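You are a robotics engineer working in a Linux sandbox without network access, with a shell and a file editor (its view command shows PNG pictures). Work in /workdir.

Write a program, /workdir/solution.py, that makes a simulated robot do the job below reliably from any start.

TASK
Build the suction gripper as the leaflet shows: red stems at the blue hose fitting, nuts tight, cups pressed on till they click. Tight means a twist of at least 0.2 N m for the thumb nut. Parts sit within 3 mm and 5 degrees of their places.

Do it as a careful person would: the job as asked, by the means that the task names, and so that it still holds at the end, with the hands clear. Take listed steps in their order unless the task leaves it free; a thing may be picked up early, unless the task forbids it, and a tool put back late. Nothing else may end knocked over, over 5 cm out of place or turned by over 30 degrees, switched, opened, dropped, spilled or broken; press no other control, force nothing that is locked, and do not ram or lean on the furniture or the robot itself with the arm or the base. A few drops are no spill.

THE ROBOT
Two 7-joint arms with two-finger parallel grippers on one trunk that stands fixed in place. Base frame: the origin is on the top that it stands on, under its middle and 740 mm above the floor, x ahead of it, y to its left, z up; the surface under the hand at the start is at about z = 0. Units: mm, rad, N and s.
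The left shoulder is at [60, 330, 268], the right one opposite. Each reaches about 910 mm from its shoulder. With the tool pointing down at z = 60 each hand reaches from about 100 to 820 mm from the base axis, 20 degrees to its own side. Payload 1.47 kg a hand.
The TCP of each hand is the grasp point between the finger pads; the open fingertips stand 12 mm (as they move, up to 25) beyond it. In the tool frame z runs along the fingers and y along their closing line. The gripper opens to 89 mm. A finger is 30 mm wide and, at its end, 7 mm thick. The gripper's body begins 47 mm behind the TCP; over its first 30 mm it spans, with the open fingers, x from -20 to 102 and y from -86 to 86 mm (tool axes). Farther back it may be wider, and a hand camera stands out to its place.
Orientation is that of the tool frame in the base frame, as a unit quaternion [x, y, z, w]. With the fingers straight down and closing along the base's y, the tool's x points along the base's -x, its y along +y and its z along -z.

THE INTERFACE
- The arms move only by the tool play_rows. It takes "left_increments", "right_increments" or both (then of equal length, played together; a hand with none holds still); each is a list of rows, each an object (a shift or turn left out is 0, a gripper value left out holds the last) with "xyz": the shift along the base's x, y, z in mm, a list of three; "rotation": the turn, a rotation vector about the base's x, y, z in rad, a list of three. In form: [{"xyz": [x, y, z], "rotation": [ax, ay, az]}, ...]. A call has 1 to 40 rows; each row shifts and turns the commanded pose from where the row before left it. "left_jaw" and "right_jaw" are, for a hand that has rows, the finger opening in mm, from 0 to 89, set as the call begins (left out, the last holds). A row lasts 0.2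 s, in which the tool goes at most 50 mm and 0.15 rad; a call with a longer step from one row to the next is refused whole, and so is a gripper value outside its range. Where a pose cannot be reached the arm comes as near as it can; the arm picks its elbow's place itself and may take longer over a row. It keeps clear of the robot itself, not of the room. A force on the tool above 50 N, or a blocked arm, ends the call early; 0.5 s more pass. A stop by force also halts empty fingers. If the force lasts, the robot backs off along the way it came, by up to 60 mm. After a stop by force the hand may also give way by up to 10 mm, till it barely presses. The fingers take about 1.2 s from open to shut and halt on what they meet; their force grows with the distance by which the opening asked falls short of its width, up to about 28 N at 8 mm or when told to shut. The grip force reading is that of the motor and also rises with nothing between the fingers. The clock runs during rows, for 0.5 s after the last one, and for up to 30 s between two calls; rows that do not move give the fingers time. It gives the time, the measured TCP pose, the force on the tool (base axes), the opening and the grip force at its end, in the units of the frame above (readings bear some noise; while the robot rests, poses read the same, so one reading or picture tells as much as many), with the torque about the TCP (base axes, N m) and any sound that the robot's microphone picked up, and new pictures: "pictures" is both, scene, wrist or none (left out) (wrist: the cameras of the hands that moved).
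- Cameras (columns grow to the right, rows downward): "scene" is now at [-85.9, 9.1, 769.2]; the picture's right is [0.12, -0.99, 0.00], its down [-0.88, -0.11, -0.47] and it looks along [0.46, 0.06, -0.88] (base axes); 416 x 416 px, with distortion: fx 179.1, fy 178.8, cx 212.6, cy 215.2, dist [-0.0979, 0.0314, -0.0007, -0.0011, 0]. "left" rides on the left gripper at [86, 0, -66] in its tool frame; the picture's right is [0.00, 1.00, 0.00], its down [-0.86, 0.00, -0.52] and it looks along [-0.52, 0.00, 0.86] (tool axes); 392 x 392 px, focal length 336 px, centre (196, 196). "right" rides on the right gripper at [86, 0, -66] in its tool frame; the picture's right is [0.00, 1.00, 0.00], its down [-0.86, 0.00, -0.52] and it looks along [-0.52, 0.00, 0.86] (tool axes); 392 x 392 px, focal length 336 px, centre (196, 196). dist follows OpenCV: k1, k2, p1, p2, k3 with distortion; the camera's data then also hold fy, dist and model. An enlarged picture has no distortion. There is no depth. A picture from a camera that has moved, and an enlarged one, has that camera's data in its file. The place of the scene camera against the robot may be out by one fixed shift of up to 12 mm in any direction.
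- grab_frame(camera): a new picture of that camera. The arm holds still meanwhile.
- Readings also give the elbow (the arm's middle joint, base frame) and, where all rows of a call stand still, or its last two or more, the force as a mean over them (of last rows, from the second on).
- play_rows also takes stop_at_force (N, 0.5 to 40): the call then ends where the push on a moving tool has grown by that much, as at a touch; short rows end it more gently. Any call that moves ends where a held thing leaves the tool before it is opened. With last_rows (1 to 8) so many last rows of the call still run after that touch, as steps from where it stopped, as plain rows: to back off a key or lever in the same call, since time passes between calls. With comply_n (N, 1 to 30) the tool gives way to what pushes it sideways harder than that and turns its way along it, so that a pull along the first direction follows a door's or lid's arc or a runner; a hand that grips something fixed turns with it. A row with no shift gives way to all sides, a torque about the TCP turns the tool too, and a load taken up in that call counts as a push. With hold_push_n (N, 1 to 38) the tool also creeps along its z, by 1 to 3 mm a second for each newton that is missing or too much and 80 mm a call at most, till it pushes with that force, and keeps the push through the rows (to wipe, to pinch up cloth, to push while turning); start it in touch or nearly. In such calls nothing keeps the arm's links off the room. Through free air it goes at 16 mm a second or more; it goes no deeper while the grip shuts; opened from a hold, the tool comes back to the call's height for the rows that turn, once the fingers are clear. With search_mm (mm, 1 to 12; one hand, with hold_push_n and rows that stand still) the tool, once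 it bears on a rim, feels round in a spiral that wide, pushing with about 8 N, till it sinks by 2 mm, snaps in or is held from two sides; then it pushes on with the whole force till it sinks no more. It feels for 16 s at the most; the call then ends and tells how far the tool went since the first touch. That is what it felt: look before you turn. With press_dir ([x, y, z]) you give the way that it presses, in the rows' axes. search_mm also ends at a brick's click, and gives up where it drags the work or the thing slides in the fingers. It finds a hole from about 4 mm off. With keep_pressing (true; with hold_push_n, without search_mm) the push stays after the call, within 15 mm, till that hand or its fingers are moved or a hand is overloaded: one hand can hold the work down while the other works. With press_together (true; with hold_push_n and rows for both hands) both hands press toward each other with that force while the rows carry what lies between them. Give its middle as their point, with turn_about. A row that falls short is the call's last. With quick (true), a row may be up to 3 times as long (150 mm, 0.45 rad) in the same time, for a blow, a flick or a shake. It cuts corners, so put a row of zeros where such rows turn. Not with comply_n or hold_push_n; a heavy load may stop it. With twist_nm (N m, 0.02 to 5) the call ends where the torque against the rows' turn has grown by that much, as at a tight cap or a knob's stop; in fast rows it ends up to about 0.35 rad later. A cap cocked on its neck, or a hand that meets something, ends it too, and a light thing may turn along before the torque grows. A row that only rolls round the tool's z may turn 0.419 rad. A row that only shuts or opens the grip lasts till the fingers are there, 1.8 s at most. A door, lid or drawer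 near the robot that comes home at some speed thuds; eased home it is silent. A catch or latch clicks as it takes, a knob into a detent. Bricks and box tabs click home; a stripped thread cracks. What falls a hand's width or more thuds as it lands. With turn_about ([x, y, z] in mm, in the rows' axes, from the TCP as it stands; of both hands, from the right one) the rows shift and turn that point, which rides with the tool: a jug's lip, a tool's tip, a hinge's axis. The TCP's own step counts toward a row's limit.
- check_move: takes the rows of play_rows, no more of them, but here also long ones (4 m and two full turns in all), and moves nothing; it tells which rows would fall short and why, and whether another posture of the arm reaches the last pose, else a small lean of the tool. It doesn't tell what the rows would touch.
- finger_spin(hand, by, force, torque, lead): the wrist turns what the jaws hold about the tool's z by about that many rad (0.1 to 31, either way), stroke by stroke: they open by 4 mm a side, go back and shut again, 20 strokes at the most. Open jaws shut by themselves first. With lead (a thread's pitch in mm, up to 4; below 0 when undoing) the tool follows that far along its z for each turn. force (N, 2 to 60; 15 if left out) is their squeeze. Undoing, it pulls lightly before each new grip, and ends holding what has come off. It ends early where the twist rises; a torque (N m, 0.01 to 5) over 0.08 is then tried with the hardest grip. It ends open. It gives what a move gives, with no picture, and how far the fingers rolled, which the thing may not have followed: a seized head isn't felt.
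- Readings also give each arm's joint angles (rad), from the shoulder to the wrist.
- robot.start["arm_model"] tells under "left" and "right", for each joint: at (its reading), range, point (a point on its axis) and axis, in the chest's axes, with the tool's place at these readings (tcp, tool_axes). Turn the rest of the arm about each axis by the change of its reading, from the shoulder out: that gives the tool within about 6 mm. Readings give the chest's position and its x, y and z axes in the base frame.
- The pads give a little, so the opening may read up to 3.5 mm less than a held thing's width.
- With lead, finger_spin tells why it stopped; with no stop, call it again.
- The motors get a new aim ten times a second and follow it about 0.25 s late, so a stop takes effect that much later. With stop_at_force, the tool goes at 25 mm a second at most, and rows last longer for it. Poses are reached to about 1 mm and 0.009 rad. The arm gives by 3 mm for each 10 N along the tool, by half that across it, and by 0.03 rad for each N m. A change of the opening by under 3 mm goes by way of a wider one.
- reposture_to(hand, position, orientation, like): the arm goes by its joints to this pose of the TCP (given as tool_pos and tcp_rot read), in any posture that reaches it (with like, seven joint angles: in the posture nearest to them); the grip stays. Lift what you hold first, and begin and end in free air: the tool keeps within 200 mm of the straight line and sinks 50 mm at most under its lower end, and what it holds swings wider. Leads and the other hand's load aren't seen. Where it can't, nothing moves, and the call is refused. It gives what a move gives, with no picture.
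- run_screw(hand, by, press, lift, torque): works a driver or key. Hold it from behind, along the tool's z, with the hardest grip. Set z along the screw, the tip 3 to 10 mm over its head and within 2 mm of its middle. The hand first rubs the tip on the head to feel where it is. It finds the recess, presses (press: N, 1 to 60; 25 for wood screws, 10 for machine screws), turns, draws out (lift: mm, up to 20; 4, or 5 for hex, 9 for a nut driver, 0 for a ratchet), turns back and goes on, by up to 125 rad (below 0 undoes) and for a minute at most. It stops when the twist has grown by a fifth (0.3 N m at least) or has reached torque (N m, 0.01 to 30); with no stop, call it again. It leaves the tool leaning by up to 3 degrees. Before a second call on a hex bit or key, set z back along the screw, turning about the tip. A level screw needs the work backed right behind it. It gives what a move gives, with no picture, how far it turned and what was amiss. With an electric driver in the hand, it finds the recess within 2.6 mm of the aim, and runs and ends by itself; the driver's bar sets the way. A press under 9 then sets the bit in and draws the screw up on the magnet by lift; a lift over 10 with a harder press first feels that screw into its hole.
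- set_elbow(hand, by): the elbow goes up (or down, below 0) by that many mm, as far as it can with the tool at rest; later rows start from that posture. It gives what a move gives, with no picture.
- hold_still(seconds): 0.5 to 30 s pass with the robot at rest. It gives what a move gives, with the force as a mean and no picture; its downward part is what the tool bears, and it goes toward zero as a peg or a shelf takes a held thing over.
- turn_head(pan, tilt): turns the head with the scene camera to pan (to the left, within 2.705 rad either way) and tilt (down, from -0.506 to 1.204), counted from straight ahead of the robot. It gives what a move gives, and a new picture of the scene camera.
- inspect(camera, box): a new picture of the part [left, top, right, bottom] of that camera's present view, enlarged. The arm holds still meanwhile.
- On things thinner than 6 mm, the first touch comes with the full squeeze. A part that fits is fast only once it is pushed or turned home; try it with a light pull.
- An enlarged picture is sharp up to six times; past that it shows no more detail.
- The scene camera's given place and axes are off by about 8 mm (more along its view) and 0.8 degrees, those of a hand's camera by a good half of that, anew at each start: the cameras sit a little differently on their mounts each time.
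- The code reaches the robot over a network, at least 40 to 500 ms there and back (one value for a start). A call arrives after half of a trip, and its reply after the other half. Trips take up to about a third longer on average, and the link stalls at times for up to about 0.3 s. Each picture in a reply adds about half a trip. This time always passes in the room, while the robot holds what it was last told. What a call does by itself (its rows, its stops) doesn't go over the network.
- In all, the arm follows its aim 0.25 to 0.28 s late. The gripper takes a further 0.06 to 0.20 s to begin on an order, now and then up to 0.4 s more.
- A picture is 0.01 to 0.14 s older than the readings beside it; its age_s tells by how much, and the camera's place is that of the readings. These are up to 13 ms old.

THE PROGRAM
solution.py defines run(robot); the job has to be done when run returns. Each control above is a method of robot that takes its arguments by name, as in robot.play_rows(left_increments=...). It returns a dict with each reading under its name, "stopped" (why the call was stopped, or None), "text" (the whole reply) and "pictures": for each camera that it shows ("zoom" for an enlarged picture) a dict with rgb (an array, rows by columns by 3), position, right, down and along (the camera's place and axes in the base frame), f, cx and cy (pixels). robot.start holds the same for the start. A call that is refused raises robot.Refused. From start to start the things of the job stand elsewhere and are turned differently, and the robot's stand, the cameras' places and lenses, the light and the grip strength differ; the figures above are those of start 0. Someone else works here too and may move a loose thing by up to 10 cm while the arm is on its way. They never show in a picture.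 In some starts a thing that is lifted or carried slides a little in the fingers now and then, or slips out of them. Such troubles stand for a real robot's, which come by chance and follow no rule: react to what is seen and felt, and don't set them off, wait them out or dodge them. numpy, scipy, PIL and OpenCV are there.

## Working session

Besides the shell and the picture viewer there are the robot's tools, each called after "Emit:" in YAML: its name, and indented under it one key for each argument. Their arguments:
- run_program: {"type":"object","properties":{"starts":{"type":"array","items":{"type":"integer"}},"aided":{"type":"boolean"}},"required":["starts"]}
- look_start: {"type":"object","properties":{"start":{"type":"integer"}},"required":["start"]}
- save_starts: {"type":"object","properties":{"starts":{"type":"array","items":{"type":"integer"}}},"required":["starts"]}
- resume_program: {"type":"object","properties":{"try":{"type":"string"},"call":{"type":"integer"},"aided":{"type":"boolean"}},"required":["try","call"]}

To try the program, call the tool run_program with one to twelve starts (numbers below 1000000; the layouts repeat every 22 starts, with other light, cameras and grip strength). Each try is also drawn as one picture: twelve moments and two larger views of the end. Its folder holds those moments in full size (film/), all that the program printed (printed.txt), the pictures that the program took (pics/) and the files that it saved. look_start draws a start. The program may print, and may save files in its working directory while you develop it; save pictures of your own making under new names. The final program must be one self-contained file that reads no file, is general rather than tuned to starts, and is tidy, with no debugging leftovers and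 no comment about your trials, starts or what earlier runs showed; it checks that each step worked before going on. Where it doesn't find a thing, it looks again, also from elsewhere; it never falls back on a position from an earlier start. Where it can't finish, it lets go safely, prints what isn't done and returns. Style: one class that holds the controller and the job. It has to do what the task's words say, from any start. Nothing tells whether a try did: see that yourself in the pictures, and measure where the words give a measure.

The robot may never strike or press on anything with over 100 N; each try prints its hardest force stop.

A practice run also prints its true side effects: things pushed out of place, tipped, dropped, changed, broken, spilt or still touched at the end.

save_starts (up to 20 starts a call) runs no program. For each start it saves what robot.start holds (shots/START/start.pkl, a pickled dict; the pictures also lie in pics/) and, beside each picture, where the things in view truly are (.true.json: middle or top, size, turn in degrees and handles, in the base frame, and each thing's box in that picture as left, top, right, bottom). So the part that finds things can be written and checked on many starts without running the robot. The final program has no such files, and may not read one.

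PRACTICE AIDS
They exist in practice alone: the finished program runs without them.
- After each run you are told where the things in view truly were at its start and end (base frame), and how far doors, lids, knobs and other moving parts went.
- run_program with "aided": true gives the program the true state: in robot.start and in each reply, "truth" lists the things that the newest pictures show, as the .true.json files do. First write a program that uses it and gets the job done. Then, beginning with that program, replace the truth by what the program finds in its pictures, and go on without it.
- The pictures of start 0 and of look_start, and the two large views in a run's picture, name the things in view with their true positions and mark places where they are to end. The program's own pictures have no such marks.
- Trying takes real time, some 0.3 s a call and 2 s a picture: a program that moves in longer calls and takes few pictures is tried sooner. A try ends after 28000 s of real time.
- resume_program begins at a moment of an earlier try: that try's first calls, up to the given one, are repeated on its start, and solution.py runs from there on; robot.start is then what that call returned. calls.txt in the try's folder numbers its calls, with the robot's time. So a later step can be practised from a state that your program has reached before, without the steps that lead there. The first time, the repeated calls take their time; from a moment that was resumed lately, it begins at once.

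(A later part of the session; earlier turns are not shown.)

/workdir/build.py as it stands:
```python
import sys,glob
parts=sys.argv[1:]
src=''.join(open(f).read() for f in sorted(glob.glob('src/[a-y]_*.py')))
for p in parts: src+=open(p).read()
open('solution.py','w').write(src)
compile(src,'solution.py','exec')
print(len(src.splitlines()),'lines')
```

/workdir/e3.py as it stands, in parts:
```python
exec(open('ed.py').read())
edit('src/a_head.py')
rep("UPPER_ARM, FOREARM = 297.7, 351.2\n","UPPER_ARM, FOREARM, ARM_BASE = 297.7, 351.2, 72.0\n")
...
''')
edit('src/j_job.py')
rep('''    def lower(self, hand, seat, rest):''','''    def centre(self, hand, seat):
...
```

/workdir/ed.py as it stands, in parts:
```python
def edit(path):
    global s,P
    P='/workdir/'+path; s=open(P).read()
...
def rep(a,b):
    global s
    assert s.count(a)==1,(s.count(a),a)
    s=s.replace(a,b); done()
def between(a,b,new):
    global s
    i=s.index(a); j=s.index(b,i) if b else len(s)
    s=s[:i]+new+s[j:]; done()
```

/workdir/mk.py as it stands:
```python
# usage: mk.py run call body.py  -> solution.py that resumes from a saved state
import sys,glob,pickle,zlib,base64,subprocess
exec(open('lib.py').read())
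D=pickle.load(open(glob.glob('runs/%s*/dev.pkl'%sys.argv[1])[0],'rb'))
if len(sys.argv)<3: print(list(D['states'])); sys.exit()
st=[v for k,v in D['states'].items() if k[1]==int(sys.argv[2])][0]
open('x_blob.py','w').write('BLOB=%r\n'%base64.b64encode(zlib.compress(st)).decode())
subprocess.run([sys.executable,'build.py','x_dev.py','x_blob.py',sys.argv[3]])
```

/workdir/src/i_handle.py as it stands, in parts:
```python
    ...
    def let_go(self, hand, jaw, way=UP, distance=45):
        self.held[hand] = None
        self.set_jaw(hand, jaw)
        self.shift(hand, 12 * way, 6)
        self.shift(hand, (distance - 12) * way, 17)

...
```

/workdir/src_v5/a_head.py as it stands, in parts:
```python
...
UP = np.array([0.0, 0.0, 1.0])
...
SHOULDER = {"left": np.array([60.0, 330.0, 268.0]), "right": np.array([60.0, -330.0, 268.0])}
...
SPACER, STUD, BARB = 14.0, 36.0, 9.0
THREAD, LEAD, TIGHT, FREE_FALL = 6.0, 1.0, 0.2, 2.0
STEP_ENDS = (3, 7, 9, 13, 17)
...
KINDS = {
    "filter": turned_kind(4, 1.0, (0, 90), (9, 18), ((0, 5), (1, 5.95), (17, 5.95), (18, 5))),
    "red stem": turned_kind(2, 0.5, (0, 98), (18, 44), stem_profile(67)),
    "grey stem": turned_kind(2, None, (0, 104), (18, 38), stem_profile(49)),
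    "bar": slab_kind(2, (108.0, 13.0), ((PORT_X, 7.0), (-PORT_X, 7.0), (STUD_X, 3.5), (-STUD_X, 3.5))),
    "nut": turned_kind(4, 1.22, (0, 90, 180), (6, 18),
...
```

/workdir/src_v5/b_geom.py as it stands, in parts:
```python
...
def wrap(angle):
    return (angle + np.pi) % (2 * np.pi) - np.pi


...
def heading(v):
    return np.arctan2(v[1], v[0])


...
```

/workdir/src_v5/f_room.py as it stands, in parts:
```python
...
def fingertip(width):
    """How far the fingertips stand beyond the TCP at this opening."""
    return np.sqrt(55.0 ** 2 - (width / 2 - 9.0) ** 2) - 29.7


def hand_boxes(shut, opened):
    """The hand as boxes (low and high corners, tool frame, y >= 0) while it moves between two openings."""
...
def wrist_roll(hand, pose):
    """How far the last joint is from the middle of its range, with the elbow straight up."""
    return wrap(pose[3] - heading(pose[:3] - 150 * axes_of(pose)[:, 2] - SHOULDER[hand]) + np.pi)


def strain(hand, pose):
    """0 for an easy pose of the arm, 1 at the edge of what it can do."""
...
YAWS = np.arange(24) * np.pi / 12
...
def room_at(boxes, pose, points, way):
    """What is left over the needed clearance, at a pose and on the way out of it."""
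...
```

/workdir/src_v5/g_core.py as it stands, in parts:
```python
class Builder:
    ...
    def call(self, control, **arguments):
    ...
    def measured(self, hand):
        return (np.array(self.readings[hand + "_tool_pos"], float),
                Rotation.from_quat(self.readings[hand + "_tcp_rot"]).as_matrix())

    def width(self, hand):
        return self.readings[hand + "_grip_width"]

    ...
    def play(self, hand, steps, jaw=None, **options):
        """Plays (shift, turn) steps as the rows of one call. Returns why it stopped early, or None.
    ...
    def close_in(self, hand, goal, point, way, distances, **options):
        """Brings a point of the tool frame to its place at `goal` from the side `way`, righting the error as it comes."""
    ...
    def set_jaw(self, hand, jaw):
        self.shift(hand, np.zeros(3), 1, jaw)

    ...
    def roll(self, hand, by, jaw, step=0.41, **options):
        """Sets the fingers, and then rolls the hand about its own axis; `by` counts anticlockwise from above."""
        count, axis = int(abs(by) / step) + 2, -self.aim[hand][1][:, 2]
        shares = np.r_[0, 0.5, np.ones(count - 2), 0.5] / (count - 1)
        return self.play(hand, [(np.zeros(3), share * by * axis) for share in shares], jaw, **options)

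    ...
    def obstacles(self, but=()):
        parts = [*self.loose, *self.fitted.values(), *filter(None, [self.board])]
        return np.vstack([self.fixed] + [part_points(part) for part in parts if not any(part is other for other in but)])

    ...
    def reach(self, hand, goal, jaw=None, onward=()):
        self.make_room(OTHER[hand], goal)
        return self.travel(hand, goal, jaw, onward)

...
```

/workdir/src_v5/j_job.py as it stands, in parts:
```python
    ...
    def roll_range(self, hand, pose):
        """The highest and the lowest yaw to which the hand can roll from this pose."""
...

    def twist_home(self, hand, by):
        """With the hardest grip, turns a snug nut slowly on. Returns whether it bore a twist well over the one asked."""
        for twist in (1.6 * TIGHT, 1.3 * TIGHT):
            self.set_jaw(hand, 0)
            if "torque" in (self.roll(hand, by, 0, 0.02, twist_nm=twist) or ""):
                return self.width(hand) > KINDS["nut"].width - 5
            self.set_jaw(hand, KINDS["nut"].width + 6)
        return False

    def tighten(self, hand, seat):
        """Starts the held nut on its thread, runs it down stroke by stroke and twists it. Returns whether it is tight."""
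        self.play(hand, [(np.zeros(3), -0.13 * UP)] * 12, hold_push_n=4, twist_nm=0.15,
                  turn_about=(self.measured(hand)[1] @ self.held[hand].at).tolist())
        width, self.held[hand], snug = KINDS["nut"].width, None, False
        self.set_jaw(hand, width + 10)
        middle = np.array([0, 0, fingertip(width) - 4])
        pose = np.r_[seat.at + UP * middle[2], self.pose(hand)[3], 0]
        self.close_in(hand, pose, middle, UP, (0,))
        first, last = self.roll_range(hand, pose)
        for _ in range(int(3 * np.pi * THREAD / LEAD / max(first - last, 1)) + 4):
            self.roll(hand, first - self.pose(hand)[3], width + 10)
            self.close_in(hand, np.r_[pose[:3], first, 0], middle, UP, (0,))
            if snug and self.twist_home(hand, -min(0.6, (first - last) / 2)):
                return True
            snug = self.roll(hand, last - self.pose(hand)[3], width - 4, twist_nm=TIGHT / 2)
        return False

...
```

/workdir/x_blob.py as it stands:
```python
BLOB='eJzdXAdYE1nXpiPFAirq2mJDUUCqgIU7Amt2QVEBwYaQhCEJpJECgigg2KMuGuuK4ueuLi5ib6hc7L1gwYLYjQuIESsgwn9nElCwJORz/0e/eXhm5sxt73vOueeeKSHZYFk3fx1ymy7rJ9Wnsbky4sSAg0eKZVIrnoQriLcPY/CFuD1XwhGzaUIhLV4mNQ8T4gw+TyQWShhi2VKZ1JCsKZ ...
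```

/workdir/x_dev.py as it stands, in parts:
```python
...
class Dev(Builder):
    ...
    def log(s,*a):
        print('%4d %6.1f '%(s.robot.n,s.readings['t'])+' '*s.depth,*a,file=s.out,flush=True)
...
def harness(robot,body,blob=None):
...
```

```bash
cd /workdir && cat runs/030_start18/log.txt | cut -c1-200
```

```text
 865 1432.7  travel failed right [271.91 283.95 147.16   4.45   0.  ] strain 0.66
 865 1432.7  travel failed right [271.91 283.95 147.16   4.19   0.  ] strain 0.66
 875 1451.7  nut 10 right yaw -69.0 M open [-0.02, 0.01, -0.01]
 878 1455.0   gripped -69.0 [-0.01, -0.04, 0.09] 27.9
 880 1456.5    step 0 hand -0.6 Mz 0.25 nut -70.0
 882 1458.2    step 1 hand -1.0 Mz 0.14 nut -70.0
 884 1459.9    step 2 hand -1.8 Mz 0.21 nut -71.0
 886 1461.6    step 3 hand -2.6 Mz 0.12 nut -71.0
 888 1463.2    step 4 hand -3.4 Mz 0.19 nut -72.0
 890 1464.9    step 5 hand -3.8 Mz 0.13 nut -72.0
 892 1466.6    step 6 hand -4.5 Mz 0.33 nut -72.0
 894 1468.3    step 7 hand -5.4 Mz 0.27 nut -73.0
 896 1470.0    step 8 hand -6.1 Mz 0.24 nut -73.0
 898 1471.6    step 9 hand -6.8 Mz 0.17 nut -73.0
 900 1473.3    step 10 hand -7.1 Mz 0.18 nut -73.0
 902 1474.9    step 11 hand -7.9 Mz 0.18 nut -74.0
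 904 1476.6    step 12 hand -8.7 Mz 0.15 nut -74.0
 906 1478.2    step 13 hand -9.4 Mz 0.18 nut -74.0
 908 1479.9    step 14 hand -10.1 Mz 0.18 nut -75.0
 910 1481.6    step 15 hand -11.0 Mz 0.13 nut -75.0
 912 1483.2    step 16 hand -11.4 Mz 0.22 nut -75.0
 914 1485.6    step 17 hand -12.3 Mz 0.15 nut -75.0
 916 1487.3    step 18 hand -13.1 Mz 0.19 nut -75.0
 918 1489.0    step 19 hand -13.4 Mz 0.19 nut -76.0
 920 1491.4    step 20 hand -14.1 Mz 0.17 nut -76.0
 922 1493.1    step 21 hand -15.0 Mz 0.25 nut -76.0
 938 1518.3  nut 11 left yaw 145.0 M open [0.0, 0.03, 0.0]
 941 1521.4   gripped 145.0 [0.11, 0.02, -0.06] 27.6
 943 1522.8    step 0 hand -0.5 Mz 0.05 nut 145.0
 945 1524.5    step 1 hand -1.0 Mz 0.15 nut 145.0
 947 1526.2    step 2 hand -2.0 Mz 0.0 nut 145.0
 949 1527.8    step 3 hand -2.3 Mz 0.09 nut 145.0
 951 1529.5    step 4 hand -3.1 Mz 0.23 nut 145.0
 953 1531.2    step 5 hand -3.7 Mz 0.13 nut 145.0
 955 1532.9    step 6 hand -4.5 Mz 0.08 nut 145.0
 957 1534.5    step 7 hand -5.2 Mz 0.11 nut 144.0
 959 1536.2    step 8 hand -5.8 Mz 0.24 nut 144.0
 961 1537.8    step 9 hand -6.5 Mz 0.23 nut 143.0
 963 1539.5    step 10 hand -7.2 Mz 0.15 nut 143.0
 965 1541.2    step 11 hand -7.7 Mz 0.17 nut 143.0
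 967 1542.8    step 12 hand -8.5 Mz 0.18 nut 142.0
 969 1544.5    step 13 hand -9.3 Mz 0.27 nut 142.0
 971 1546.1    step 14 hand -10.0 Mz 0.28 nut 141.0
 973 1547.8    step 15 hand -10.5 Mz 0.23 nut 141.0
 975 1549.4    step 16 hand -11.3 Mz 0.19 nut 140.0
 977 1551.1    step 17 hand -12.0 Mz 0.14 nut 140.0
 979 1552.8    step 18 hand -12.6 Mz 0.33 nut 139.0
 981 1554.4    step 19 hand -13.2 Mz 0.27 nut 139.0
 983 1556.1    step 20 hand -13.9 Mz 0.24 nut 138.0
 985 1557.8    step 21 hand -14.6 Mz 0.26 nut 138.0
 997 1574.0  nut 12 right yaw -10.0 M open [-0.01, -0.02, -0.01]
1000 1577.1   gripped -10.0 [-0.2, -0.1, 0.17] 28.4
1002 1578.6    step 0 hand -0.6 Mz 0.23 nut -11.0
1004 1580.2    step 1 hand -1.4 Mz 0.22 nut -12.0
1006 1581.9    step 2 hand -2.1 Mz 0.23 nut -13.0
1008 1583.5    step 3 hand -2.4 Mz 0.25 nut -13.0
1010 1585.2    step 4 hand -3.2 Mz 0.21 nut -13.0
1012 1587.0    step 5 hand -3.9 Mz 0.27 nut -14.0
1014 1588.7    step 6 hand -4.5 Mz 0.16 nut -15.0
1016 1590.3    step 7 hand -5.2 Mz 0.23 nut -15.0
1018 1592.0    step 8 hand -5.9 Mz 0.33 nut -16.0
1020 1593.7    step 9 hand -6.6 Mz 0.31 nut -16.0
1022 1595.4    step 10 hand -7.2 Mz 0.28 nut -17.0
1024 1597.0    step 11 hand -7.8 Mz 0.21 nut -17.0
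1026 1598.7    step 12 hand -8.7 Mz 0.32 nut -18.0
1028 1600.4    step 13 hand -9.4 Mz 0.13 nut -18.0
1030 1602.0    step 14 hand -10.1 Mz 0.27 nut -19.0
1032 1603.7    step 15 hand -10.7 Mz 0.27 nut -19.0
1034 1605.3    step 16 hand -11.4 Mz 0.33 nut -19.0
1036 1607.1    step 17 hand -12.1 Mz 0.34 nut -20.0
1038 1608.8    step 18 hand -12.8 Mz 0.34 nut -20.0
1040 1610.4    step 19 hand -13.4 Mz 0.27 nut -20.0
1042 1612.1    step 20 hand -14.4 Mz 0.21 nut -21.0
1044 1613.8    step 21 hand -14.9 Mz 0.27 nut -21.0
1059 1633.5  nut 13 left yaw -97.0 M open [0.01, -0.01, 0.0]
1062 1636.8   gripped -97.0 [-0.05, 0.0, -0.02] 27.5
1064 1638.3    step 0 hand -0.5 Mz 0.05 nut -97.0
1066 1639.9    step 1 hand -1.1 Mz 0.12 nut -97.0
1068 1641.6    step 2 hand -1.7 Mz 0.13 nut -97.0
1070 1643.3    step 3 hand -2.8 Mz -0.05 nut -97.0
1072 1644.9    step 4 hand -3.4 Mz 0.02 nut -97.0
1074 1646.6    step 5 hand -4.0 Mz 0.15 nut -97.0
1076 1648.3    step 6 hand -4.6 Mz 0.19 nut -97.0
1078 1650.0    step 7 hand -5.1 Mz -0.01 nut -97.0
1080 1651.6    step 8 hand -6.1 Mz 0.01 nut -98.0
1082 1653.3    step 9 hand -6.5 Mz -0.03 nut -98.0
1084 1654.9    step 10 hand -7.3 Mz 0.21 nut -98.0
1086 1656.6    step 11 hand -7.8 Mz 0.07 nut -98.0
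1088 1658.3    step 12 hand -8.7 Mz 0.06 nut -99.0
1090 1660.0    step 13 hand -9.4 Mz 0.14 nut -99.0
1092 1661.7    step 14 hand -10.1 Mz 0.3 nut -100.0
1094 1663.4    step 15 hand -10.5 Mz 0.15 nut -100.0
1096 1665.0    step 16 hand -11.3 Mz 0.15 nut -100.0
1098 1666.7    step 17 hand -11.9 Mz 0.16 nut -101.0
1100 1668.4    step 18 hand -12.7 Mz 0.08 nut -101.0
1102 1670.1    step 19 hand -13.5 Mz 0.2 nut -102.0
1104 1671.8    step 20 hand -14.2 Mz 0.31 nut -102.0
1106 1673.5    step 21 hand -14.8 Mz 0.25 nut -103.0
```

```bash
cd /workdir && grep -H "finger_spin" runs/*/log.txt | cut -c1-520 | head -40; echo; awk '$1>=598 && $1<=650' runs/028_start18/log.txt | cut -c1-230;  awk '$1>=805 && $1<=850' runs/028_start18/log.txt | cut -c1-230
```

```text
runs/012_start0/log.txt: 556  903.8    > finger_spin {'hand': 'left', 'by': 12.5, 'lead': 1.0, 'torque': 0.3} | fingers rolled: 3.84 strokes: 2 stopped: the grip shut on nothing | F [-0.3, -0.3, -0.2] M [0.02, -0.04, 0.0] w 0.0 z 114.0
runs/012_start0/log.txt: 558  906.1    > finger_spin {'hand': 'left', 'by': 12.5, 'lead': 1.0, 'torque': 0.3} | fingers rolled: 0.0 strokes: 0 stopped: the jaws are shut, and hold nothing | F [0.0, -0.3, -0.3] M [0.01, -0.02, 0.02] w 0.0 z 114.0
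runs/012_start0/log.txt: 560  908.5    > finger_spin {'hand': 'left', 'by': 12.5, 'lead': 1.0, 'torque': 0.3} | fingers rolled: 0.0 strokes: 0 stopped: the jaws are shut, and hold nothing | F [0.5, 0.5, -0.4] M [0.04, 0.02, 0.01] w 0.0 z 114.0
runs/012_start0/log.txt: 562  910.8    > finger_spin {'hand': 'left', 'by': 12.5, 'lead': 1.0, 'torque': 0.3} | fingers rolled: 0.0 strokes: 0 stopped: the jaws are shut, and hold nothing | F [0.0, 0.6, -0.9] M [-0.03, 0.0, -0.01] w 0.0 z 114.0
runs/012_start0/log.txt: 564  913.2    > finger_spin {'hand': 'left', 'by': 12.5, 'lead': 1.0, 'torque': 0.3} | fingers rolled: 0.0 strokes: 0 stopped: the jaws are shut, and hold nothing | F [0.3, -0.4, -0.3] M [0.0, -0.03, -0.01] w 0.0 z 114.0
runs/012_start0/log.txt: 566  915.5    > finger_spin {'hand': 'left', 'by': 12.5, 'lead': 1.0, 'torque': 0.3} | fingers rolled: 0.0 strokes: 0 stopped: the jaws are shut, and hold nothing | F [-0.1, -0.7, 0.0] M [-0.01, 0.0, -0.02] w 0.0 z 114.0
runs/012_start0/log.txt: 568  917.9    > finger_spin {'hand': 'left', 'by': 12.5, 'lead': 1.0, 'torque': 0.3} | fingers rolled: 0.0 strokes: 0 stopped: the jaws are shut, and hold nothing | F [0.3, 0.7, -0.6] M [0.0, 0.03, 0.01] w 0.0 z 114.0
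runs/012_start0/log.txt: 570  920.2    > finger_spin {'hand': 'left', 'by': 12.5, 'lead': 1.0, 'torque': 0.3} | fingers rolled: 0.0 strokes: 0 stopped: the jaws are shut, and hold nothing | F [0.0, 0.6, -0.1] M [0.02, 0.02, -0.02] w 0.0 z 114.0
runs/013_start0/log.txt: 576  915.9    > finger_spin {'hand': 'left', 'by': 2.5, 'lead': 1.0, 'torque': 0.3} | fingers rolled: 2.496 strokes: 2 | F [0.0, 0.7, -0.2] M [-0.02, 0.03, 0.0] w 38.3 z 109.0
runs/013_start0/log.txt: 578  966.0    > finger_spin {'hand': 'left', 'by': 12.5, 'lead': 1.0, 'torque': 0.3} | fingers rolled: 12.497 strokes: 5 | F [0.6, -0.4, -0.6] M [-0.01, 0.01, 0.01] w 38.3 z 106.1
runs/013_start0/log.txt: 580 1017.1    > finger_spin {'hand': 'left', 'by': 12.5, 'lead': 1.0, 'torque': 0.3} | fingers rolled: 12.497 strokes: 5 | F [-0.4, -0.1, 0.0] M [-0.01, -0.01, -0.01] w 38.3 z 103.9
runs/013_start0/log.txt: 582 1063.9    > finger_spin {'hand': 'left', 'by': 12.5, 'lead': 1.0, 'torque': 0.3} | fingers rolled: 7.557 strokes: 5 stopped: the twist at the wrist rose to the torque asked for | F [-0.2, 0.1, -0.4] M [-0.01, 0.02, -0.01] w 38.3 z 101.7
runs/015_start0/log.txt: 549  825.3      > finger_spin {'hand': 'left', 'by': 25, 'lead': 1.0, 'torque': 0.30000000000000004} | fingers rolled: 19.199 strokes: 7 | F [-0.7, 0.4, -0.6] M [0.01, 0.02, 0.01] w 38.3 z 105.9
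runs/015_start0/log.txt: 550  886.9      > finger_spin {'hand': 'left', 'by': 25, 'lead': 1.0, 'torque': 0.30000000000000004} | fingers rolled: 15.708 strokes: 6 | F [0.0, 0.2, 0.7] M [0.0, 0.05, 0.03] w 38.3 z 103.6
runs/015_start0/log.txt: 551  910.6      > finger_spin {'hand': 'left', 'by': 25, 'lead': 1.0, 'torque': 0.30000000000000004} | fingers rolled: 1.484 strokes: 3 stopped: the twist at the wrist rose to the torque asked for | F [0.0, 1.0, 0.5] M [-0.01, 0.0, 0.0] w 38.3 z 103.5
runs/015_start0/log.txt: 554  925.5      > finger_spin {'hand': 'left', 'by': 25, 'lead': 1.0, 'torque': 0.30000000000000004} | fingers rolled: 0.017 strokes: 2 stopped: the twist at the wrist rose to the torque asked for | F [-0.1, 0.1, -0.2] M [-0.03, -0.02, -0.01] w 38.1 z 103.0
runs/015_start0/log.txt: 594 1050.1      > finger_spin {'hand': 'right', 'by': 25, 'lead': 1.0, 'torque': 0.30000000000000004} | fingers rolled: 18.85 strokes: 7 | F [0.4, -0.4, 1.0] M [0.0, 0.0, -0.02] w 38.6 z 105.8
runs/015_start0/log.txt: 595 1111.3      > finger_spin {'hand': 'right', 'by': 25, 'lead': 1.0, 'torque': 0.30000000000000004} | fingers rolled: 15.359 strokes: 6 | F [-0.1, 0.0, 0.2] M [0.02, 0.02, 0.02] w 39.7 z 104.5
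runs/015_start0/log.txt: 596 1135.9      > finger_spin {'hand': 'right', 'by': 25, 'lead': 1.0, 'torque': 0.30000000000000004} | fingers rolled: 2.321 strokes: 3 stopped: the twist at the wrist rose to the torque asked for | F [0.8, -0.3, -0.3] M [-0.03, 0.03, 0.03] w 38.4 z 104.4
runs/015_start0/log.txt: 634 1266.1      > finger_spin {'hand': 'left', 'by': 25, 'lead': 1.0, 'torque': 0.30000000000000004} | fingers rolled: 18.326 strokes: 7 | F [1.0, 0.2, 0.5] M [0.0, 0.01, -0.01] w 38.3 z 104.1
runs/015_start0/log.txt: 635 1328.2      > finger_spin {'hand': 'left', 'by': 25, 'lead': 1.0, 'torque': 0.30000000000000004} | fingers rolled: 15.708 strokes: 6 | F [0.3, 0.0, 0.1] M [-0.01, -0.02, -0.02] w 38.0 z 100.9
runs/015_start0/log.txt: 636 1352.8      > finger_spin {'hand': 'left', 'by': 25, 'lead': 1.0, 'torque': 0.30000000000000004} | fingers rolled: 2.321 strokes: 3 stopped: the twist at the wrist rose to the torque asked for | F [0.1, 1.2, -0.2] M [0.02, 0.02, 0.01] w 38.0 z 99.7
runs/015_start0/log.txt: 700 1516.3      > finger_spin {'hand': 'right', 'by': 25, 'lead': 1.0, 'torque': 0.30000000000000004} | fingers rolled: 18.326 strokes: 7 | F [0.2, 0.7, -0.6] M [0.0, 0.0, 0.02] w 38.3 z 107.8
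runs/015_start0/log.txt: 701 1578.9      > finger_spin {'hand': 'right', 'by': 25, 'lead': 1.0, 'torque': 0.30000000000000004} | fingers rolled: 15.708 strokes: 6 | F [0.1, -0.2, 0.8] M [0.0, 0.02, -0.02] w 38.3 z 105.4
runs/015_start0/log.txt: 702 1603.6      > finger_spin {'hand': 'right', 'by': 25, 'lead': 1.0, 'torque': 0.30000000000000004} | fingers rolled: 2.339 strokes: 3 stopped: the twist at the wrist rose to the torque asked for | F [-0.7, 0.0, 0.1] M [0.0, -0.02, -0.02] w 38.3 z 104.7
runs/015_start10/log.txt: 517  715.1      > finger_spin {'hand': 'right', 'by': 25, 'lead': 1.0, 'torque': 0.30000000000000004} | fingers rolled: 18.169 strokes: 7 | F [-0.3, -0.7, 0.2] M [0.01, -0.01, 0.03] w 38.6 z 104.6
runs/015_start10/log.txt: 518  780.7      > finger_spin {'hand': 'right', 'by': 25, 'lead': 1.0, 'torque': 0.30000000000000004} | fingers rolled: 15.9 strokes: 6 | F [0.0, 0.3, 0.0] M [-0.02, 0.0, 0.01] w 38.6 z 101.0
runs/015_start10/log.txt: 519  808.1      > finger_spin {'hand': 'right', 'by': 25, 'lead': 1.0, 'torque': 0.30000000000000004} | fingers rolled: 2.443 strokes: 3 stopped: the twist at the wrist rose to the torque asked for | F [0.2, -0.7, 0.7] M [0.0, -0.01, 0.01] w 39.1 z 99.9
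runs/015_start10/log.txt: 522  835.7      > finger_spin {'hand': 'right', 'by': 25, 'lead': 1.0, 'torque': 0.30000000000000004} | fingers rolled: 2.147 strokes: 4 stopped: the twist at the wrist rose to the torque asked for | F [-0.7, 0.1, -0.3] M [0.03, 0.0, -0.02] w 38.0 z 100.0
runs/015_start10/log.txt: 570  970.2      > finger_spin {'hand': 'right', 'by': 25, 'lead': 1.0, 'torque': 0.30000000000000004} | fingers rolled: 18.326 strokes: 7 | F [-0.3, -0.4, 0.4] M [-0.06, -0.03, -0.01] w 38.7 z 106.1
runs/015_start10/log.txt: 571 1031.5      > finger_spin {'hand': 'right', 'by': 25, 'lead': 1.0, 'torque': 0.30000000000000004} | fingers rolled: 15.882 strokes: 6 | F [-0.4, 0.0, 0.7] M [-0.01, 0.05, -0.01] w 38.7 z 104.0
runs/015_start10/log.txt: 572 1056.3      > finger_spin {'hand': 'right', 'by': 25, 'lead': 1.0, 'torque': 0.30000000000000004} | fingers rolled: 2.356 strokes: 3 stopped: the twist at the wrist rose to the torque asked for | F [-0.2, 1.0, 0.2] M [0.01, 0.03, -0.01] w 39.2 z 104.1
runs/015_start10/log.txt: 610 1184.4      > finger_spin {'hand': 'left', 'by': 25, 'lead': 1.0, 'torque': 0.30000000000000004} | fingers rolled: 18.326 strokes: 7 | F [-0.2, -0.7, 0.6] M [0.02, -0.01, -0.01] w 39.0 z 106.3
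runs/015_start10/log.txt: 611 1245.8      > finger_spin {'hand': 'left', 'by': 25, 'lead': 1.0, 'torque': 0.30000000000000004} | fingers rolled: 15.708 strokes: 6 | F [-0.3, -0.3, 0.5] M [0.08, 0.03, 0.01] w 39.0 z 104.1
runs/015_start10/log.txt: 612 1270.3      > finger_spin {'hand': 'left', 'by': 25, 'lead': 1.0, 'torque': 0.30000000000000004} | fingers rolled: 2.356 strokes: 3 stopped: the twist at the wrist rose to the torque asked for | F [1.4, -0.1, -0.2] M [-0.03, 0.0, 0.01] w 39.0 z 102.9
runs/015_start10/log.txt: 615 1284.6      > finger_spin {'hand': 'left', 'by': 25, 'lead': 1.0, 'torque': 0.30000000000000004} | fingers rolled: 0.035 strokes: 2 stopped: the twist at the wrist rose to the torque asked for | F [-0.1, 0.1, 0.0] M [-0.01, 0.02, 0.02] w 38.2 z 102.8
runs/015_start10/log.txt: 678 1428.5      > finger_spin {'hand': 'right', 'by': 25, 'lead': 1.0, 'torque': 0.30000000000000004} | fingers rolled: 18.326 strokes: 7 | F [1.6, -0.2, 0.3] M [-0.02, 0.02, -0.01] w 38.9 z 105.3
runs/015_start10/log.txt: 679 1489.7      > finger_spin {'hand': 'right', 'by': 25, 'lead': 1.0, 'torque': 0.30000000000000004} | fingers rolled: 15.708 strokes: 6 | F [0.3, 0.0, 0.5] M [-0.03, 0.02, 0.0] w 39.6 z 101.7
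runs/015_start10/log.txt: 680 1514.4      > finger_spin {'hand': 'right', 'by': 25, 'lead': 1.0, 'torque': 0.30000000000000004} | fingers rolled: 2.339 strokes: 3 stopped: the twist at the wrist rose to the torque asked for | F [-0.1, 0.5, -0.2] M [0.02, 0.01, -0.03] w 39.1 z 100.8
runs/015_start6/log.txt: 409  645.0      > finger_spin {'hand': 'left', 'by': 25, 'lead': 1.0, 'torque': 0.30000000000000004} | fingers rolled: 19.199 strokes: 7 | F [0.0, 0.1, -0.3] M [-0.02, 0.01, 0.0] w 38.6 z 105.5

 602  863.8    check_held -> at [-0.09 -0.08 22.61] axis [-0.  0. -1.] true-err [-0.2  0.6 -0. ] T0
 604  866.5   take -> True direct True right pose [118.25   6.05  31.16   5.24   0.  ] jaw 41 cost 0.7 w 26.1
 610  874.4    check_held -> at [-0.14 -0.14 22.68] axis [-0.  0. -1.] true-err [0.3 0.7 0.4] T0
 613  878.2   bring -> True [ 0.11 -0.26 13.42]
 614  880.4      > play_rows {'stop_at_force': 4} | stopped in row 7 (right hand): force | F [0.2, 0.5, 0.7] M [-0.01, 0.01, 0.03] w 26.1 z 110.6
 615  881.9      > play_rows {'hold_push_n': 6} |  | F [-1.6, -3.8, 8.2] M [-0.12, 0.03, 0.02] w 26.1 z 110.6
 615  881.9   put_in -> True [0.11 0.64 6.92]
 616  885.1      > play_rows {'hold_push_n': 4, 'twist_nm': 0.15} |  | F [-0.9, -2.6, 3.6] M [-0.06, -0.01, 0.04] w 26.1 z 110.3
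 621  896.6      > play_rows {'twist_nm': 0.1, 'right_jaw': 21.8} |  | F [-0.1, 1.0, -2.0] M [0.06, -0.03, -0.02] w 25.7 z 101.1
 624  906.1      > play_rows {'twist_nm': 0.1, 'right_jaw': 21.8} |  | F [-0.1, 0.9, 0.6] M [-0.01, 0.0, -0.01] w 24.9 z 102.2
 627  915.6      > play_rows {'twist_nm': 0.1, 'right_jaw': 21.8} |  | F [-0.4, -0.3, -0.1] M [0.02, -0.02, -0.05] w 25.1 z 101.6
 630  925.4      > play_rows {'twist_nm': 0.1, 'right_jaw': 21.8} |  | F [-0.5, -0.1, -1.3] M [0.02, -0.03, -0.06] w 25.7 z 101.5
 633  934.5      > play_rows {'twist_nm': 0.1, 'right_jaw': 21.8} |  | F [0.4, 3.5, -1.0] M [0.01, 0.0, 0.0] w 25.6 z 101.0
 636  943.8      > play_rows {'twist_nm': 0.1, 'right_jaw': 21.8} |  | F [1.2, 2.0, -2.4] M [0.03, -0.04, -0.04] w 26.0 z 101.1
 639  954.3      > play_rows {'twist_nm': 0.1, 'right_jaw': 21.8} |  | F [0.0, 2.2, 1.0] M [0.04, 0.02, -0.04] w 25.7 z 101.4
 642  962.9      > play_rows {'twist_nm': 0.1, 'right_jaw': 21.8} | stopped in row 10 (right hand): the torque grew by the amount asked | F [-1.2, 1.1, -0.6] M [-0.01, -0.05, -0.08] w 25.2 z 101.4
 646  976.4      > play_rows {'twist_nm': 0.32000000000000006, 'right_jaw': 0.0} | stopped in row 19 (right hand): the torque grew by the amount asked | F [-1.1, 1.8, -0.1] M [-0.06, 0.07, -0.29] w 25.2 z 102.2
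 646  976.4   tighten -> True M [-0.06, 0.07, -0.29] z 102.2
 650  979.6   confirm -> 10 True true-err [-0.1 -0.   0. ] T0
 650  979.6  install -> True
 650  979.6  install 11 nut [331.9 283.9  81. ] T0 s0.00 real 1091
 808 1311.2    check_held -> at [ 0.27  0.13 22.02] axis [-0. -0. -1.] true-err [ 0.7 -0.8 -0. ] T0
 811 1315.1   bring -> True [-0.97  0.48 13.88]
 814 1318.8      > play_rows {'stop_at_force': 4} | stopped in row 7 (left hand): force | F [-0.7, -0.9, 1.4] M [0.01, 0.01, -0.02] w 25.8 z 109.6
 815 1320.3      > play_rows {'hold_push_n': 6} |  | F [-2.2, 2.4, 5.3] M [0.02, 0.07, 0.0] w 25.8 z 109.6
 815 1320.3   put_in -> True [ 0.09 -0.3   6.58]
 816 1323.4      > play_rows {'hold_push_n': 4, 'twist_nm': 0.15} |  | F [-0.6, 0.7, 3.5] M [0.03, 0.02, 0.03] w 25.8 z 109.3
 821 1334.9      > play_rows {'twist_nm': 0.1, 'left_jaw': 21.8} |  | F [0.0, 0.0, 0.1] M [0.01, 0.02, -0.02] w 25.4 z 101.5
 824 1344.3      > play_rows {'twist_nm': 0.1, 'left_jaw': 21.8} |  | F [3.1, 0.0, 0.4] M [0.03, -0.07, -0.01] w 26.0 z 101.4
 827 1353.6      > play_rows {'twist_nm': 0.1, 'left_jaw': 21.8} |  | F [0.3, -1.2, -3.2] M [-0.06, -0.01, -0.01] w 25.6 z 100.7
 830 1363.8      > play_rows {'twist_nm': 0.1, 'left_jaw': 21.8} |  | F [1.5, -1.5, -3.1] M [-0.03, -0.01, 0.02] w 25.6 z 101.1
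 833 1373.2      > play_rows {'twist_nm': 0.1, 'left_jaw': 21.8} |  | F [2.5, 1.9, 0.4] M [0.02, -0.09, 0.03] w 25.3 z 101.5
 836 1381.8      > play_rows {'twist_nm': 0.1, 'left_jaw': 21.8} |  | F [2.4, 1.1, -0.2] M [0.01, -0.01, 0.08] w 25.2 z 101.4
 839 1390.3      > play_rows {'twist_nm': 0.1, 'left_jaw': 21.8} |  | F [2.0, -0.3, 0.0] M [-0.02, -0.02, -0.01] w 25.1 z 101.9
 842 1398.1      > play_rows {'twist_nm': 0.1, 'left_jaw': 21.8} | stopped in row 10 (left hand): the torque grew by the amount asked | F [0.8, -1.1, 1.0] M [-0.02, -0.02, -0.09] w 24.9 z 101.9
 846 1411.6      > play_rows {'twist_nm': 0.32000000000000006, 'left_jaw': 0.0} | stopped in row 25 (left hand): the torque grew by the amount asked | F [-0.6, 1.8, 1.2] M [-0.1, -0.06, -0.03] w 25.1 z 101.8
 846 1411.6   tighten -> True M [-0.1, -0.06, -0.03] z 101.8
 850 1415.0   confirm -> 13 True true-err [-0.1 -0.1  0. ] T0
 850 1415.0  install -> True
 850 1415.0  review 
```

```bash
cd /workdir && cat > x_n.py <<'E'
def run(robot):
    def body(b):
        for n in (13,):
            seat=b.seats[n]; width=KINDS['nut'].width
            middle=np.array([0,0,fingertip(width)-4])
            opts=[(strain(h,p)+0.3*abs(wrist_roll(h,p)),h,p) for h in SHOULDER for y in YAWS for p in [np.r_[seat.at+UP*middle[2],y,0]]
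                  if room_at(hand_boxes(width,width+10),p,b.obstacles([seat]),UP)>1]
            opts.sort(key=lambda o:o[0])
            hand,pose=next((h,p) for _,h,p in opts if b.reach(h,p+[0,0,45,0,0],width+10))
            def yaw():
                r=b.call('grab_frame',camera=hand)
                o=min([o for o in r['truth'] if o['name']=='thumb nut'],key=lambda o:np.linalg.norm(seat.at-o['centre']))
                return o['yaw'] if np.linalg.norm(seat.at-o['centre'])<5 else None
            b.close_in(hand,pose,middle,UP,(10,0,0))
            b.log('nut',n,hand,'yaw',yaw(),b.roll_range(hand,pose),pose)
            b.set_jaw(hand,0)
            y0=heading(b.measured(hand)[1][:,1])
            for k,step in enumerate([0.07]*9+[-0.1]*24):
                b.play(hand,[(np.zeros(3),UP*step/3)]*3)
                m=[b.readings[hand+'_moment'][2]]+[b.call('hold_still',seconds=0.5)[hand+'_moment'][2] for _ in range(3)]
                b.log('  step',k,'hand %.1f'%np.degrees(wrap(heading(b.measured(hand)[1][:,1])-y0)),'Mz',m,'%.2f'%np.mean(m),'nut',yaw(),'w',b.width(hand),b.readings[hand+'_wrist_force'])
            b.log(b.readings['text'])
            b.let_go(hand,width+10)
    harness(robot,body,BLOB)
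E
python mk.py 028_start18 858 x_n.py
```

```text
2097 lines
```

Emit:
resume_program:
  try: "028_start18"
  call: 858
  aided: true

```text
start 18: the program ran to its end; ended at 1598 s after 176 calls; force stops 0; side effects: none; picture: runs/031_start18/film.png
truly, at the start (base frame, mm): long stem middle [279.0, -104.0, 34.0], turned 62.0 degrees; long stem middle [327.0, 51.0, 34.0], turned 164.0 degrees; short stem middle [194.0, 56.0, 25.0], turned -2.0 degrees; dust filter middle [488.0, 321.0, 9.0], turned 39.0 degrees; short stem middle [335.0, -229.0, 25.0], turned -95.0 degrees; clamp bar middle [481.0, 566.0, 5.0], turned -64.0 degrees; clamp bar middle [405.0, -40.0, 5.0], turned 98.0 degrees; thumb nut middle [144.0, 167.0, 9.0], turned -2.0 degrees; suction cup middle [419.0, 621.0, 13.0], turned 63.0 degrees; thumb nut middle [118.0, 6.0, 9.0], turned -1.0 degrees; suction cup middle [416.0, 532.0, 13.0], turned 8.0 degrees; thumb nut middle [84.0, -100.0, 9.0], turned 138.0 degrees; suction cup middle [497.0, 441.0, 13.0], turned 33.0 degrees; thumb nut middle [167.0, -135.0, 9.0], turned 72.0 degrees; suction cup middle [475.0, 367.0, 13.0], turned 156.0 degrees; parts board middle [292.0, 475.0, 9.0], turned -90.0 degrees
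truly, at the end (base frame, mm): long stem middle [332.0, 226.0, 82.0], turned 77.0 degrees; long stem middle [272.0, 226.0, 82.0], turned 179.0 degrees; short stem middle [272.0, 154.0, 73.0], turned -2.0 degrees; short stem middle [332.0, 154.0, 73.0], turned -50.0 degrees; clamp bar middle [332.0, 190.0, 67.0], turned -90.0 degrees; clamp bar middle [272.0, 191.0, 67.0], turned 90.0 degrees; thumb nut middle [332.0, 96.0, 81.0], turned -112.0 degrees; suction cup middle [406.0, 331.0, 13.0], turned -77.0 degrees; thumb nut middle [272.0, 284.0, 81.0], turned -69.0 degrees; suction cup middle [416.0, 532.0, 13.0], turned 8.0 degrees; thumb nut middle [332.0, 284.0, 81.0], turned 145.0 degrees; suction cup middle [497.0, 441.0, 13.0], turned 33.0 degrees; thumb nut middle [272.0, 96.0, 81.0], turned -10.0 degrees; suction cup middle [475.0, 367.0, 13.0], turned 156.0 degrees; leaflet middle [627.0, 174.0, 133.0], turned -89.0 degrees; parts board middle [292.0, 475.0, 9.0], turned -90.0 degrees
fitted 14 real 399
```

```bash
cd /workdir && cat runs/031_start18/log.txt | cut -c1-200
```

```text
 865 1429.3  nut 13 left yaw -97.0 [np.float64(4.756194490192345), np.float64(-0.04380550980765552)] [331.86  95.94 102.16   2.36   0.  ]
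 871 1435.5    step 0 hand 3.8 Mz [-0.14, -0.06, -0.07, 0.0] -0.07 nut -93.0 w 25.6 [-0.9, 2.1, 1.7]
 876 1440.4    step 1 hand 7.8 Mz [-0.16, 0.0, -0.06, 0.01] -0.05 nut -89.0 w 25.6 [0.1, 0.3, 0.0]
 881 1445.5    step 2 hand 11.9 Mz [-0.19, 0.0, -0.04, -0.07] -0.08 nut -85.0 w 25.6 [-0.8, 1.3, 3.3]
 886 1450.4    step 3 hand 15.8 Mz [-0.08, -0.05, -0.03, -0.04] -0.05 nut -81.0 w 25.6 [-1.6, 0.7, 2.7]
 891 1455.3    step 4 hand 19.7 Mz [-0.11, -0.03, -0.04, -0.04] -0.06 nut -77.0 w 25.6 [-1.6, 0.5, 2.8]
 896 1460.2    step 5 hand 23.9 Mz [-0.1, -0.06, -0.05, -0.02] -0.06 nut -73.0 w 25.6 [-2.0, -0.5, 2.6]
 901 1465.2    step 6 hand 28.2 Mz [-0.05, -0.03, -0.05, -0.02] -0.04 nut -69.0 w 25.6 [-1.4, -0.2, 3.4]
 906 1470.1    step 7 hand 31.8 Mz [-0.03, -0.01, -0.01, -0.04] -0.02 nut -65.0 w 25.6 [0.0, -0.6, 0.3]
 911 1474.9    step 8 hand 35.8 Mz [-0.03, -0.03, 0.0, 0.02] -0.01 nut -61.0 w 25.6 [-0.3, -0.3, 0.7]
 916 1479.8    step 9 hand 30.2 Mz [0.07, 0.04, 0.05, 0.03] 0.05 nut -67.0 w 25.6 [-0.6, 1.3, 2.8]
 921 1484.6    step 10 hand 24.7 Mz [0.05, 0.04, 0.02, 0.02] 0.03 nut -72.0 w 25.6 [-0.8, 0.7, 3.2]
 926 1489.5    step 11 hand 19.0 Mz [0.05, 0.07, 0.06, 0.04] 0.06 nut -78.0 w 25.6 [-1.0, 0.6, 2.7]
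 931 1494.4    step 12 hand 13.2 Mz [0.15, 0.07, 0.05, 0.02] 0.07 nut -83.0 w 25.6 [0.7, -0.4, 0.0]
 936 1499.3    step 13 hand 7.6 Mz [0.17, 0.04, 0.03, -0.05] 0.05 nut -85.0 w 25.1 [0.2, -1.4, 1.9]
 941 1504.2    step 14 hand 1.6 Mz [0.22, 0.08, 0.0, 0.02] 0.08 nut -90.0 w 25.1 [-0.9, 0.2, 0.7]
 946 1509.1    step 15 hand -3.9 Mz [0.28, 0.11, 0.07, 0.06] 0.13 nut -94.0 w 25.1 [-0.5, 1.3, 3.1]
 951 1514.0    step 16 hand -9.6 Mz [0.36, 0.15, 0.1, 0.08] 0.17 nut -99.0 w 25.1 [1.3, 1.1, 3.5]
 956 1518.9    step 17 hand -15.3 Mz [0.38, 0.06, -0.02, 0.06] 0.12 nut -103.0 w 25.1 [-0.8, 0.5, 0.9]
 961 1523.8    step 18 hand -21.0 Mz [0.38, 0.18, 0.06, 0.14] 0.19 nut -107.0 w 25.7 [-1.9, -0.1, 0.0]
 966 1528.8    step 19 hand -26.8 Mz [0.24, 0.1, 0.29, 0.14] 0.19 nut -108.0 w 25.7 [0.1, -1.0, 0.6]
 971 1533.9    step 20 hand -32.7 Mz [0.21, 0.03, 0.03, 0.17] 0.11 nut -108.0 w 25.9 [0.1, 1.2, 0.1]
 976 1538.7    step 21 hand -38.4 Mz [0.19, 0.06, 0.06, 0.08] 0.10 nut -109.0 w 25.9 [-0.8, -0.4, -0.4]
 981 1543.7    step 22 hand -44.4 Mz [0.11, -0.01, 0.01, -0.19] -0.02 nut -108.0 w 25.6 [-0.2, 0.1, 0.0]
 986 1548.6    step 23 hand -49.8 Mz [0.4, 0.23, 0.04, -0.01] 0.17 nut -109.0 w 25.0 [-1.7, 0.8, 1.2]
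 991 1553.5    step 24 hand -55.5 Mz [0.38, 0.17, 0.06, 0.11] 0.18 nut -109.0 w 25.8 [0.5, -1.0, 0.0]
 996 1558.4    step 25 hand -61.2 Mz [0.26, 0.23, 0.11, 0.16] 0.19 nut -110.0 w 26.3 [1.0, -2.9, 0.0]
1001 1563.4    step 26 hand -66.8 Mz [0.22, 0.06, 0.09, 0.05] 0.10 nut -110.0 w 26.3 [-0.1, 1.6, 0.3]
1006 1568.2    step 27 hand -72.7 Mz [0.12, 0.04, 0.06, 0.13] 0.09 nut -110.0 w 25.7 [-0.7, -0.3, 0.1]
1011 1573.2    step 28 hand -78.5 Mz [0.23, 0.15, 0.07, 0.08] 0.13 nut -110.0 w 25.1 [0.7, 1.3, 0.6]
1016 1578.0    step 29 hand -84.0 Mz [0.5, 0.19, 0.27, 0.18] 0.28 nut -111.0 w 25.1 [4.6, 1.3, -0.4]
1021 1582.9    step 30 hand -89.7 Mz [0.29, 0.22, 0.18, 0.24] 0.23 nut -112.0 w 25.8 [2.7, 0.7, 0.0]
1026 1588.5    step 31 hand -95.6 Mz [0.22, 0.11, 0.01, 0.05] 0.10 nut -112.0 w 26.2 [2.4, -0.9, -1.5]
1031 1593.4    step 32 hand -101.3 Mz [0.18, 0.08, 0.09, 0.1] 0.11 nut -112.0 w 26.2 [3.6, 0.0, -1.2]
1031 1593.4  taken
```

```bash
cd /workdir && python - <<'E'
exec(open('ed.py').read())
edit('src/j_job.py')
between("    def twist_home(","    def tighten(",'''    def twist_home(self, hand, by):
        """With the hardest grip, turns a snug nut on in short steps. Returns whether it twice bore well over the twist asked."""
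        idle, borne = self.readings[hand + "_moment"][2], 0
        self.set_jaw(hand, 0)
        for _ in range(int(by / TWIST_STEP)):
            self.play(hand, [(np.zeros(3), -TWIST_STEP / 3 * UP)] * 3)
            borne += self.readings[hand + "_moment"][2] - idle > 1.3 * TIGHT
            if borne == 2:
                return self.width(hand) > KINDS["nut"].width - 5
        return False

''')
rep("self.twist_home(hand, -min(0.6, (first - last) / 2))","self.twist_home(hand, min(1.4, first - last))")
edit('src/a_head.py')
rep("THREAD, LEAD, TIGHT, FREE_FALL = 6.0, 1.0, 0.2, 2.0","THREAD, LEAD, TIGHT, TWIST_STEP, FREE_FALL = 6.0, 1.0, 0.2, 0.1, 2.0")
E
cat > x_n.py <<'E'
def run(robot):
    def body(b):
        for n in (11,13,12,10):
            seat=b.seats[n]; width=KINDS['nut'].width
            middle=np.array([0,0,fingertip(width)-4])
            opts=[(strain(h,p)+0.3*abs(wrist_roll(h,p)),h,p) for h in SHOULDER for y in YAWS for p in [np.r_[seat.at+UP*middle[2],y,0]]
                  if room_at(hand_boxes(width,width+10),p,b.obstacles([seat]),UP)>1]
            opts.sort(key=lambda o:o[0])
            hand,pose=next((h,p) for _,h,p in opts if b.reach(h,p+[0,0,45,0,0],width+10))
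            def yaw():
                r=b.call('grab_frame',camera=hand)
                o=min([o for o in r['truth'] if o['name']=='thumb nut'],key=lambda o:np.linalg.norm(seat.at-o['centre']))
                return o['yaw'] if np.linalg.norm(seat.at-o['centre'])<5 else None
            b.close_in(hand,pose,middle,UP,(10,0,0))
            b.log('nut',n,hand,'yaw',yaw())
            b.set_jaw(hand,0); b.roll(hand,1.3,0,0.15); b.log('undone',yaw())
            b.roll(hand,-2.3,width-4,twist_nm=0.1); b.log('snug',yaw())
            b.roll(hand,pose[3]+0.7-b.pose(hand)[3],width+10); b.close_in(hand,pose+[0,0,0,0.7,0],middle,UP,(0,))
            play=b.play
            def p2(*a,**k):
                r=play(*a,**k); b.log('   Mz',b.readings[hand+'_moment'][2],b.readings[hand+'_grip_force']); return r
            b.play=p2; r=b.twist_home(hand,1.4); b.play=play
            b.log('twist',r,yaw())
            b.set_jaw(hand,width+10); b.log('open',yaw())
            if n==10:
                for tq in (0.5,0.7,1.0):
                    b.call('finger_spin',hand=hand,by=1.0,force=60,torque=tq); b.log('spin',tq,yaw(),b.sounds)
                b.aim[hand]=b.measured(hand)
            b.let_go(hand,width+10)
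    harness(robot,body,BLOB)
E
python mk.py 028_start18 858 x_n.py
```

```text
2105 lines
```

Emit:
resume_program:
  try: "028_start18"
  call: 858
  aided: true

```text
start 18: the program ran to its end; ended at 1652 s after 128 calls; force stops 0; side effects: none; picture: runs/032_start18/film.png
truly, at the start (base frame, mm): long stem middle [279.0, -104.0, 34.0], turned 62.0 degrees; long stem middle [327.0, 51.0, 34.0], turned 164.0 degrees; short stem middle [194.0, 56.0, 25.0], turned -2.0 degrees; dust filter middle [488.0, 321.0, 9.0], turned 39.0 degrees; short stem middle [335.0, -229.0, 25.0], turned -95.0 degrees; clamp bar middle [481.0, 566.0, 5.0], turned -64.0 degrees; clamp bar middle [405.0, -40.0, 5.0], turned 98.0 degrees; thumb nut middle [144.0, 167.0, 9.0], turned -2.0 degrees; suction cup middle [419.0, 621.0, 13.0], turned 63.0 degrees; thumb nut middle [118.0, 6.0, 9.0], turned -1.0 degrees; suction cup middle [416.0, 532.0, 13.0], turned 8.0 degrees; thumb nut middle [84.0, -100.0, 9.0], turned 138.0 degrees; suction cup middle [497.0, 441.0, 13.0], turned 33.0 degrees; thumb nut middle [167.0, -135.0, 9.0], turned 72.0 degrees; suction cup middle [475.0, 367.0, 13.0], turned 156.0 degrees; parts board middle [292.0, 475.0, 9.0], turned -90.0 degrees
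truly, at the end (base frame, mm): long stem middle [332.0, 226.0, 82.0], turned 77.0 degrees; long stem middle [272.0, 226.0, 82.0], turned 179.0 degrees; short stem middle [272.0, 154.0, 73.0], turned -2.0 degrees; short stem middle [332.0, 154.0, 73.0], turned -50.0 degrees; clamp bar middle [332.0, 190.0, 67.0], turned -90.0 degrees; clamp bar middle [272.0, 191.0, 67.0], turned 90.0 degrees; thumb nut middle [332.0, 96.0, 81.0], turned -105.0 degrees; suction cup middle [406.0, 331.0, 13.0], turned -77.0 degrees; thumb nut middle [272.0, 284.0, 81.0], turned -83.0 degrees; thumb nut middle [332.0, 284.0, 81.0], turned 131.0 degrees; thumb nut middle [272.0, 96.0, 81.0], turned -16.0 degrees; suction cup middle [475.0, 367.0, 13.0], turned 156.0 degrees; parts board middle [292.0, 475.0, 9.0], turned -90.0 degrees; leaflet middle [627.0, 174.0, 133.0], turned -89.0 degrees
fitted 14 real 281
```

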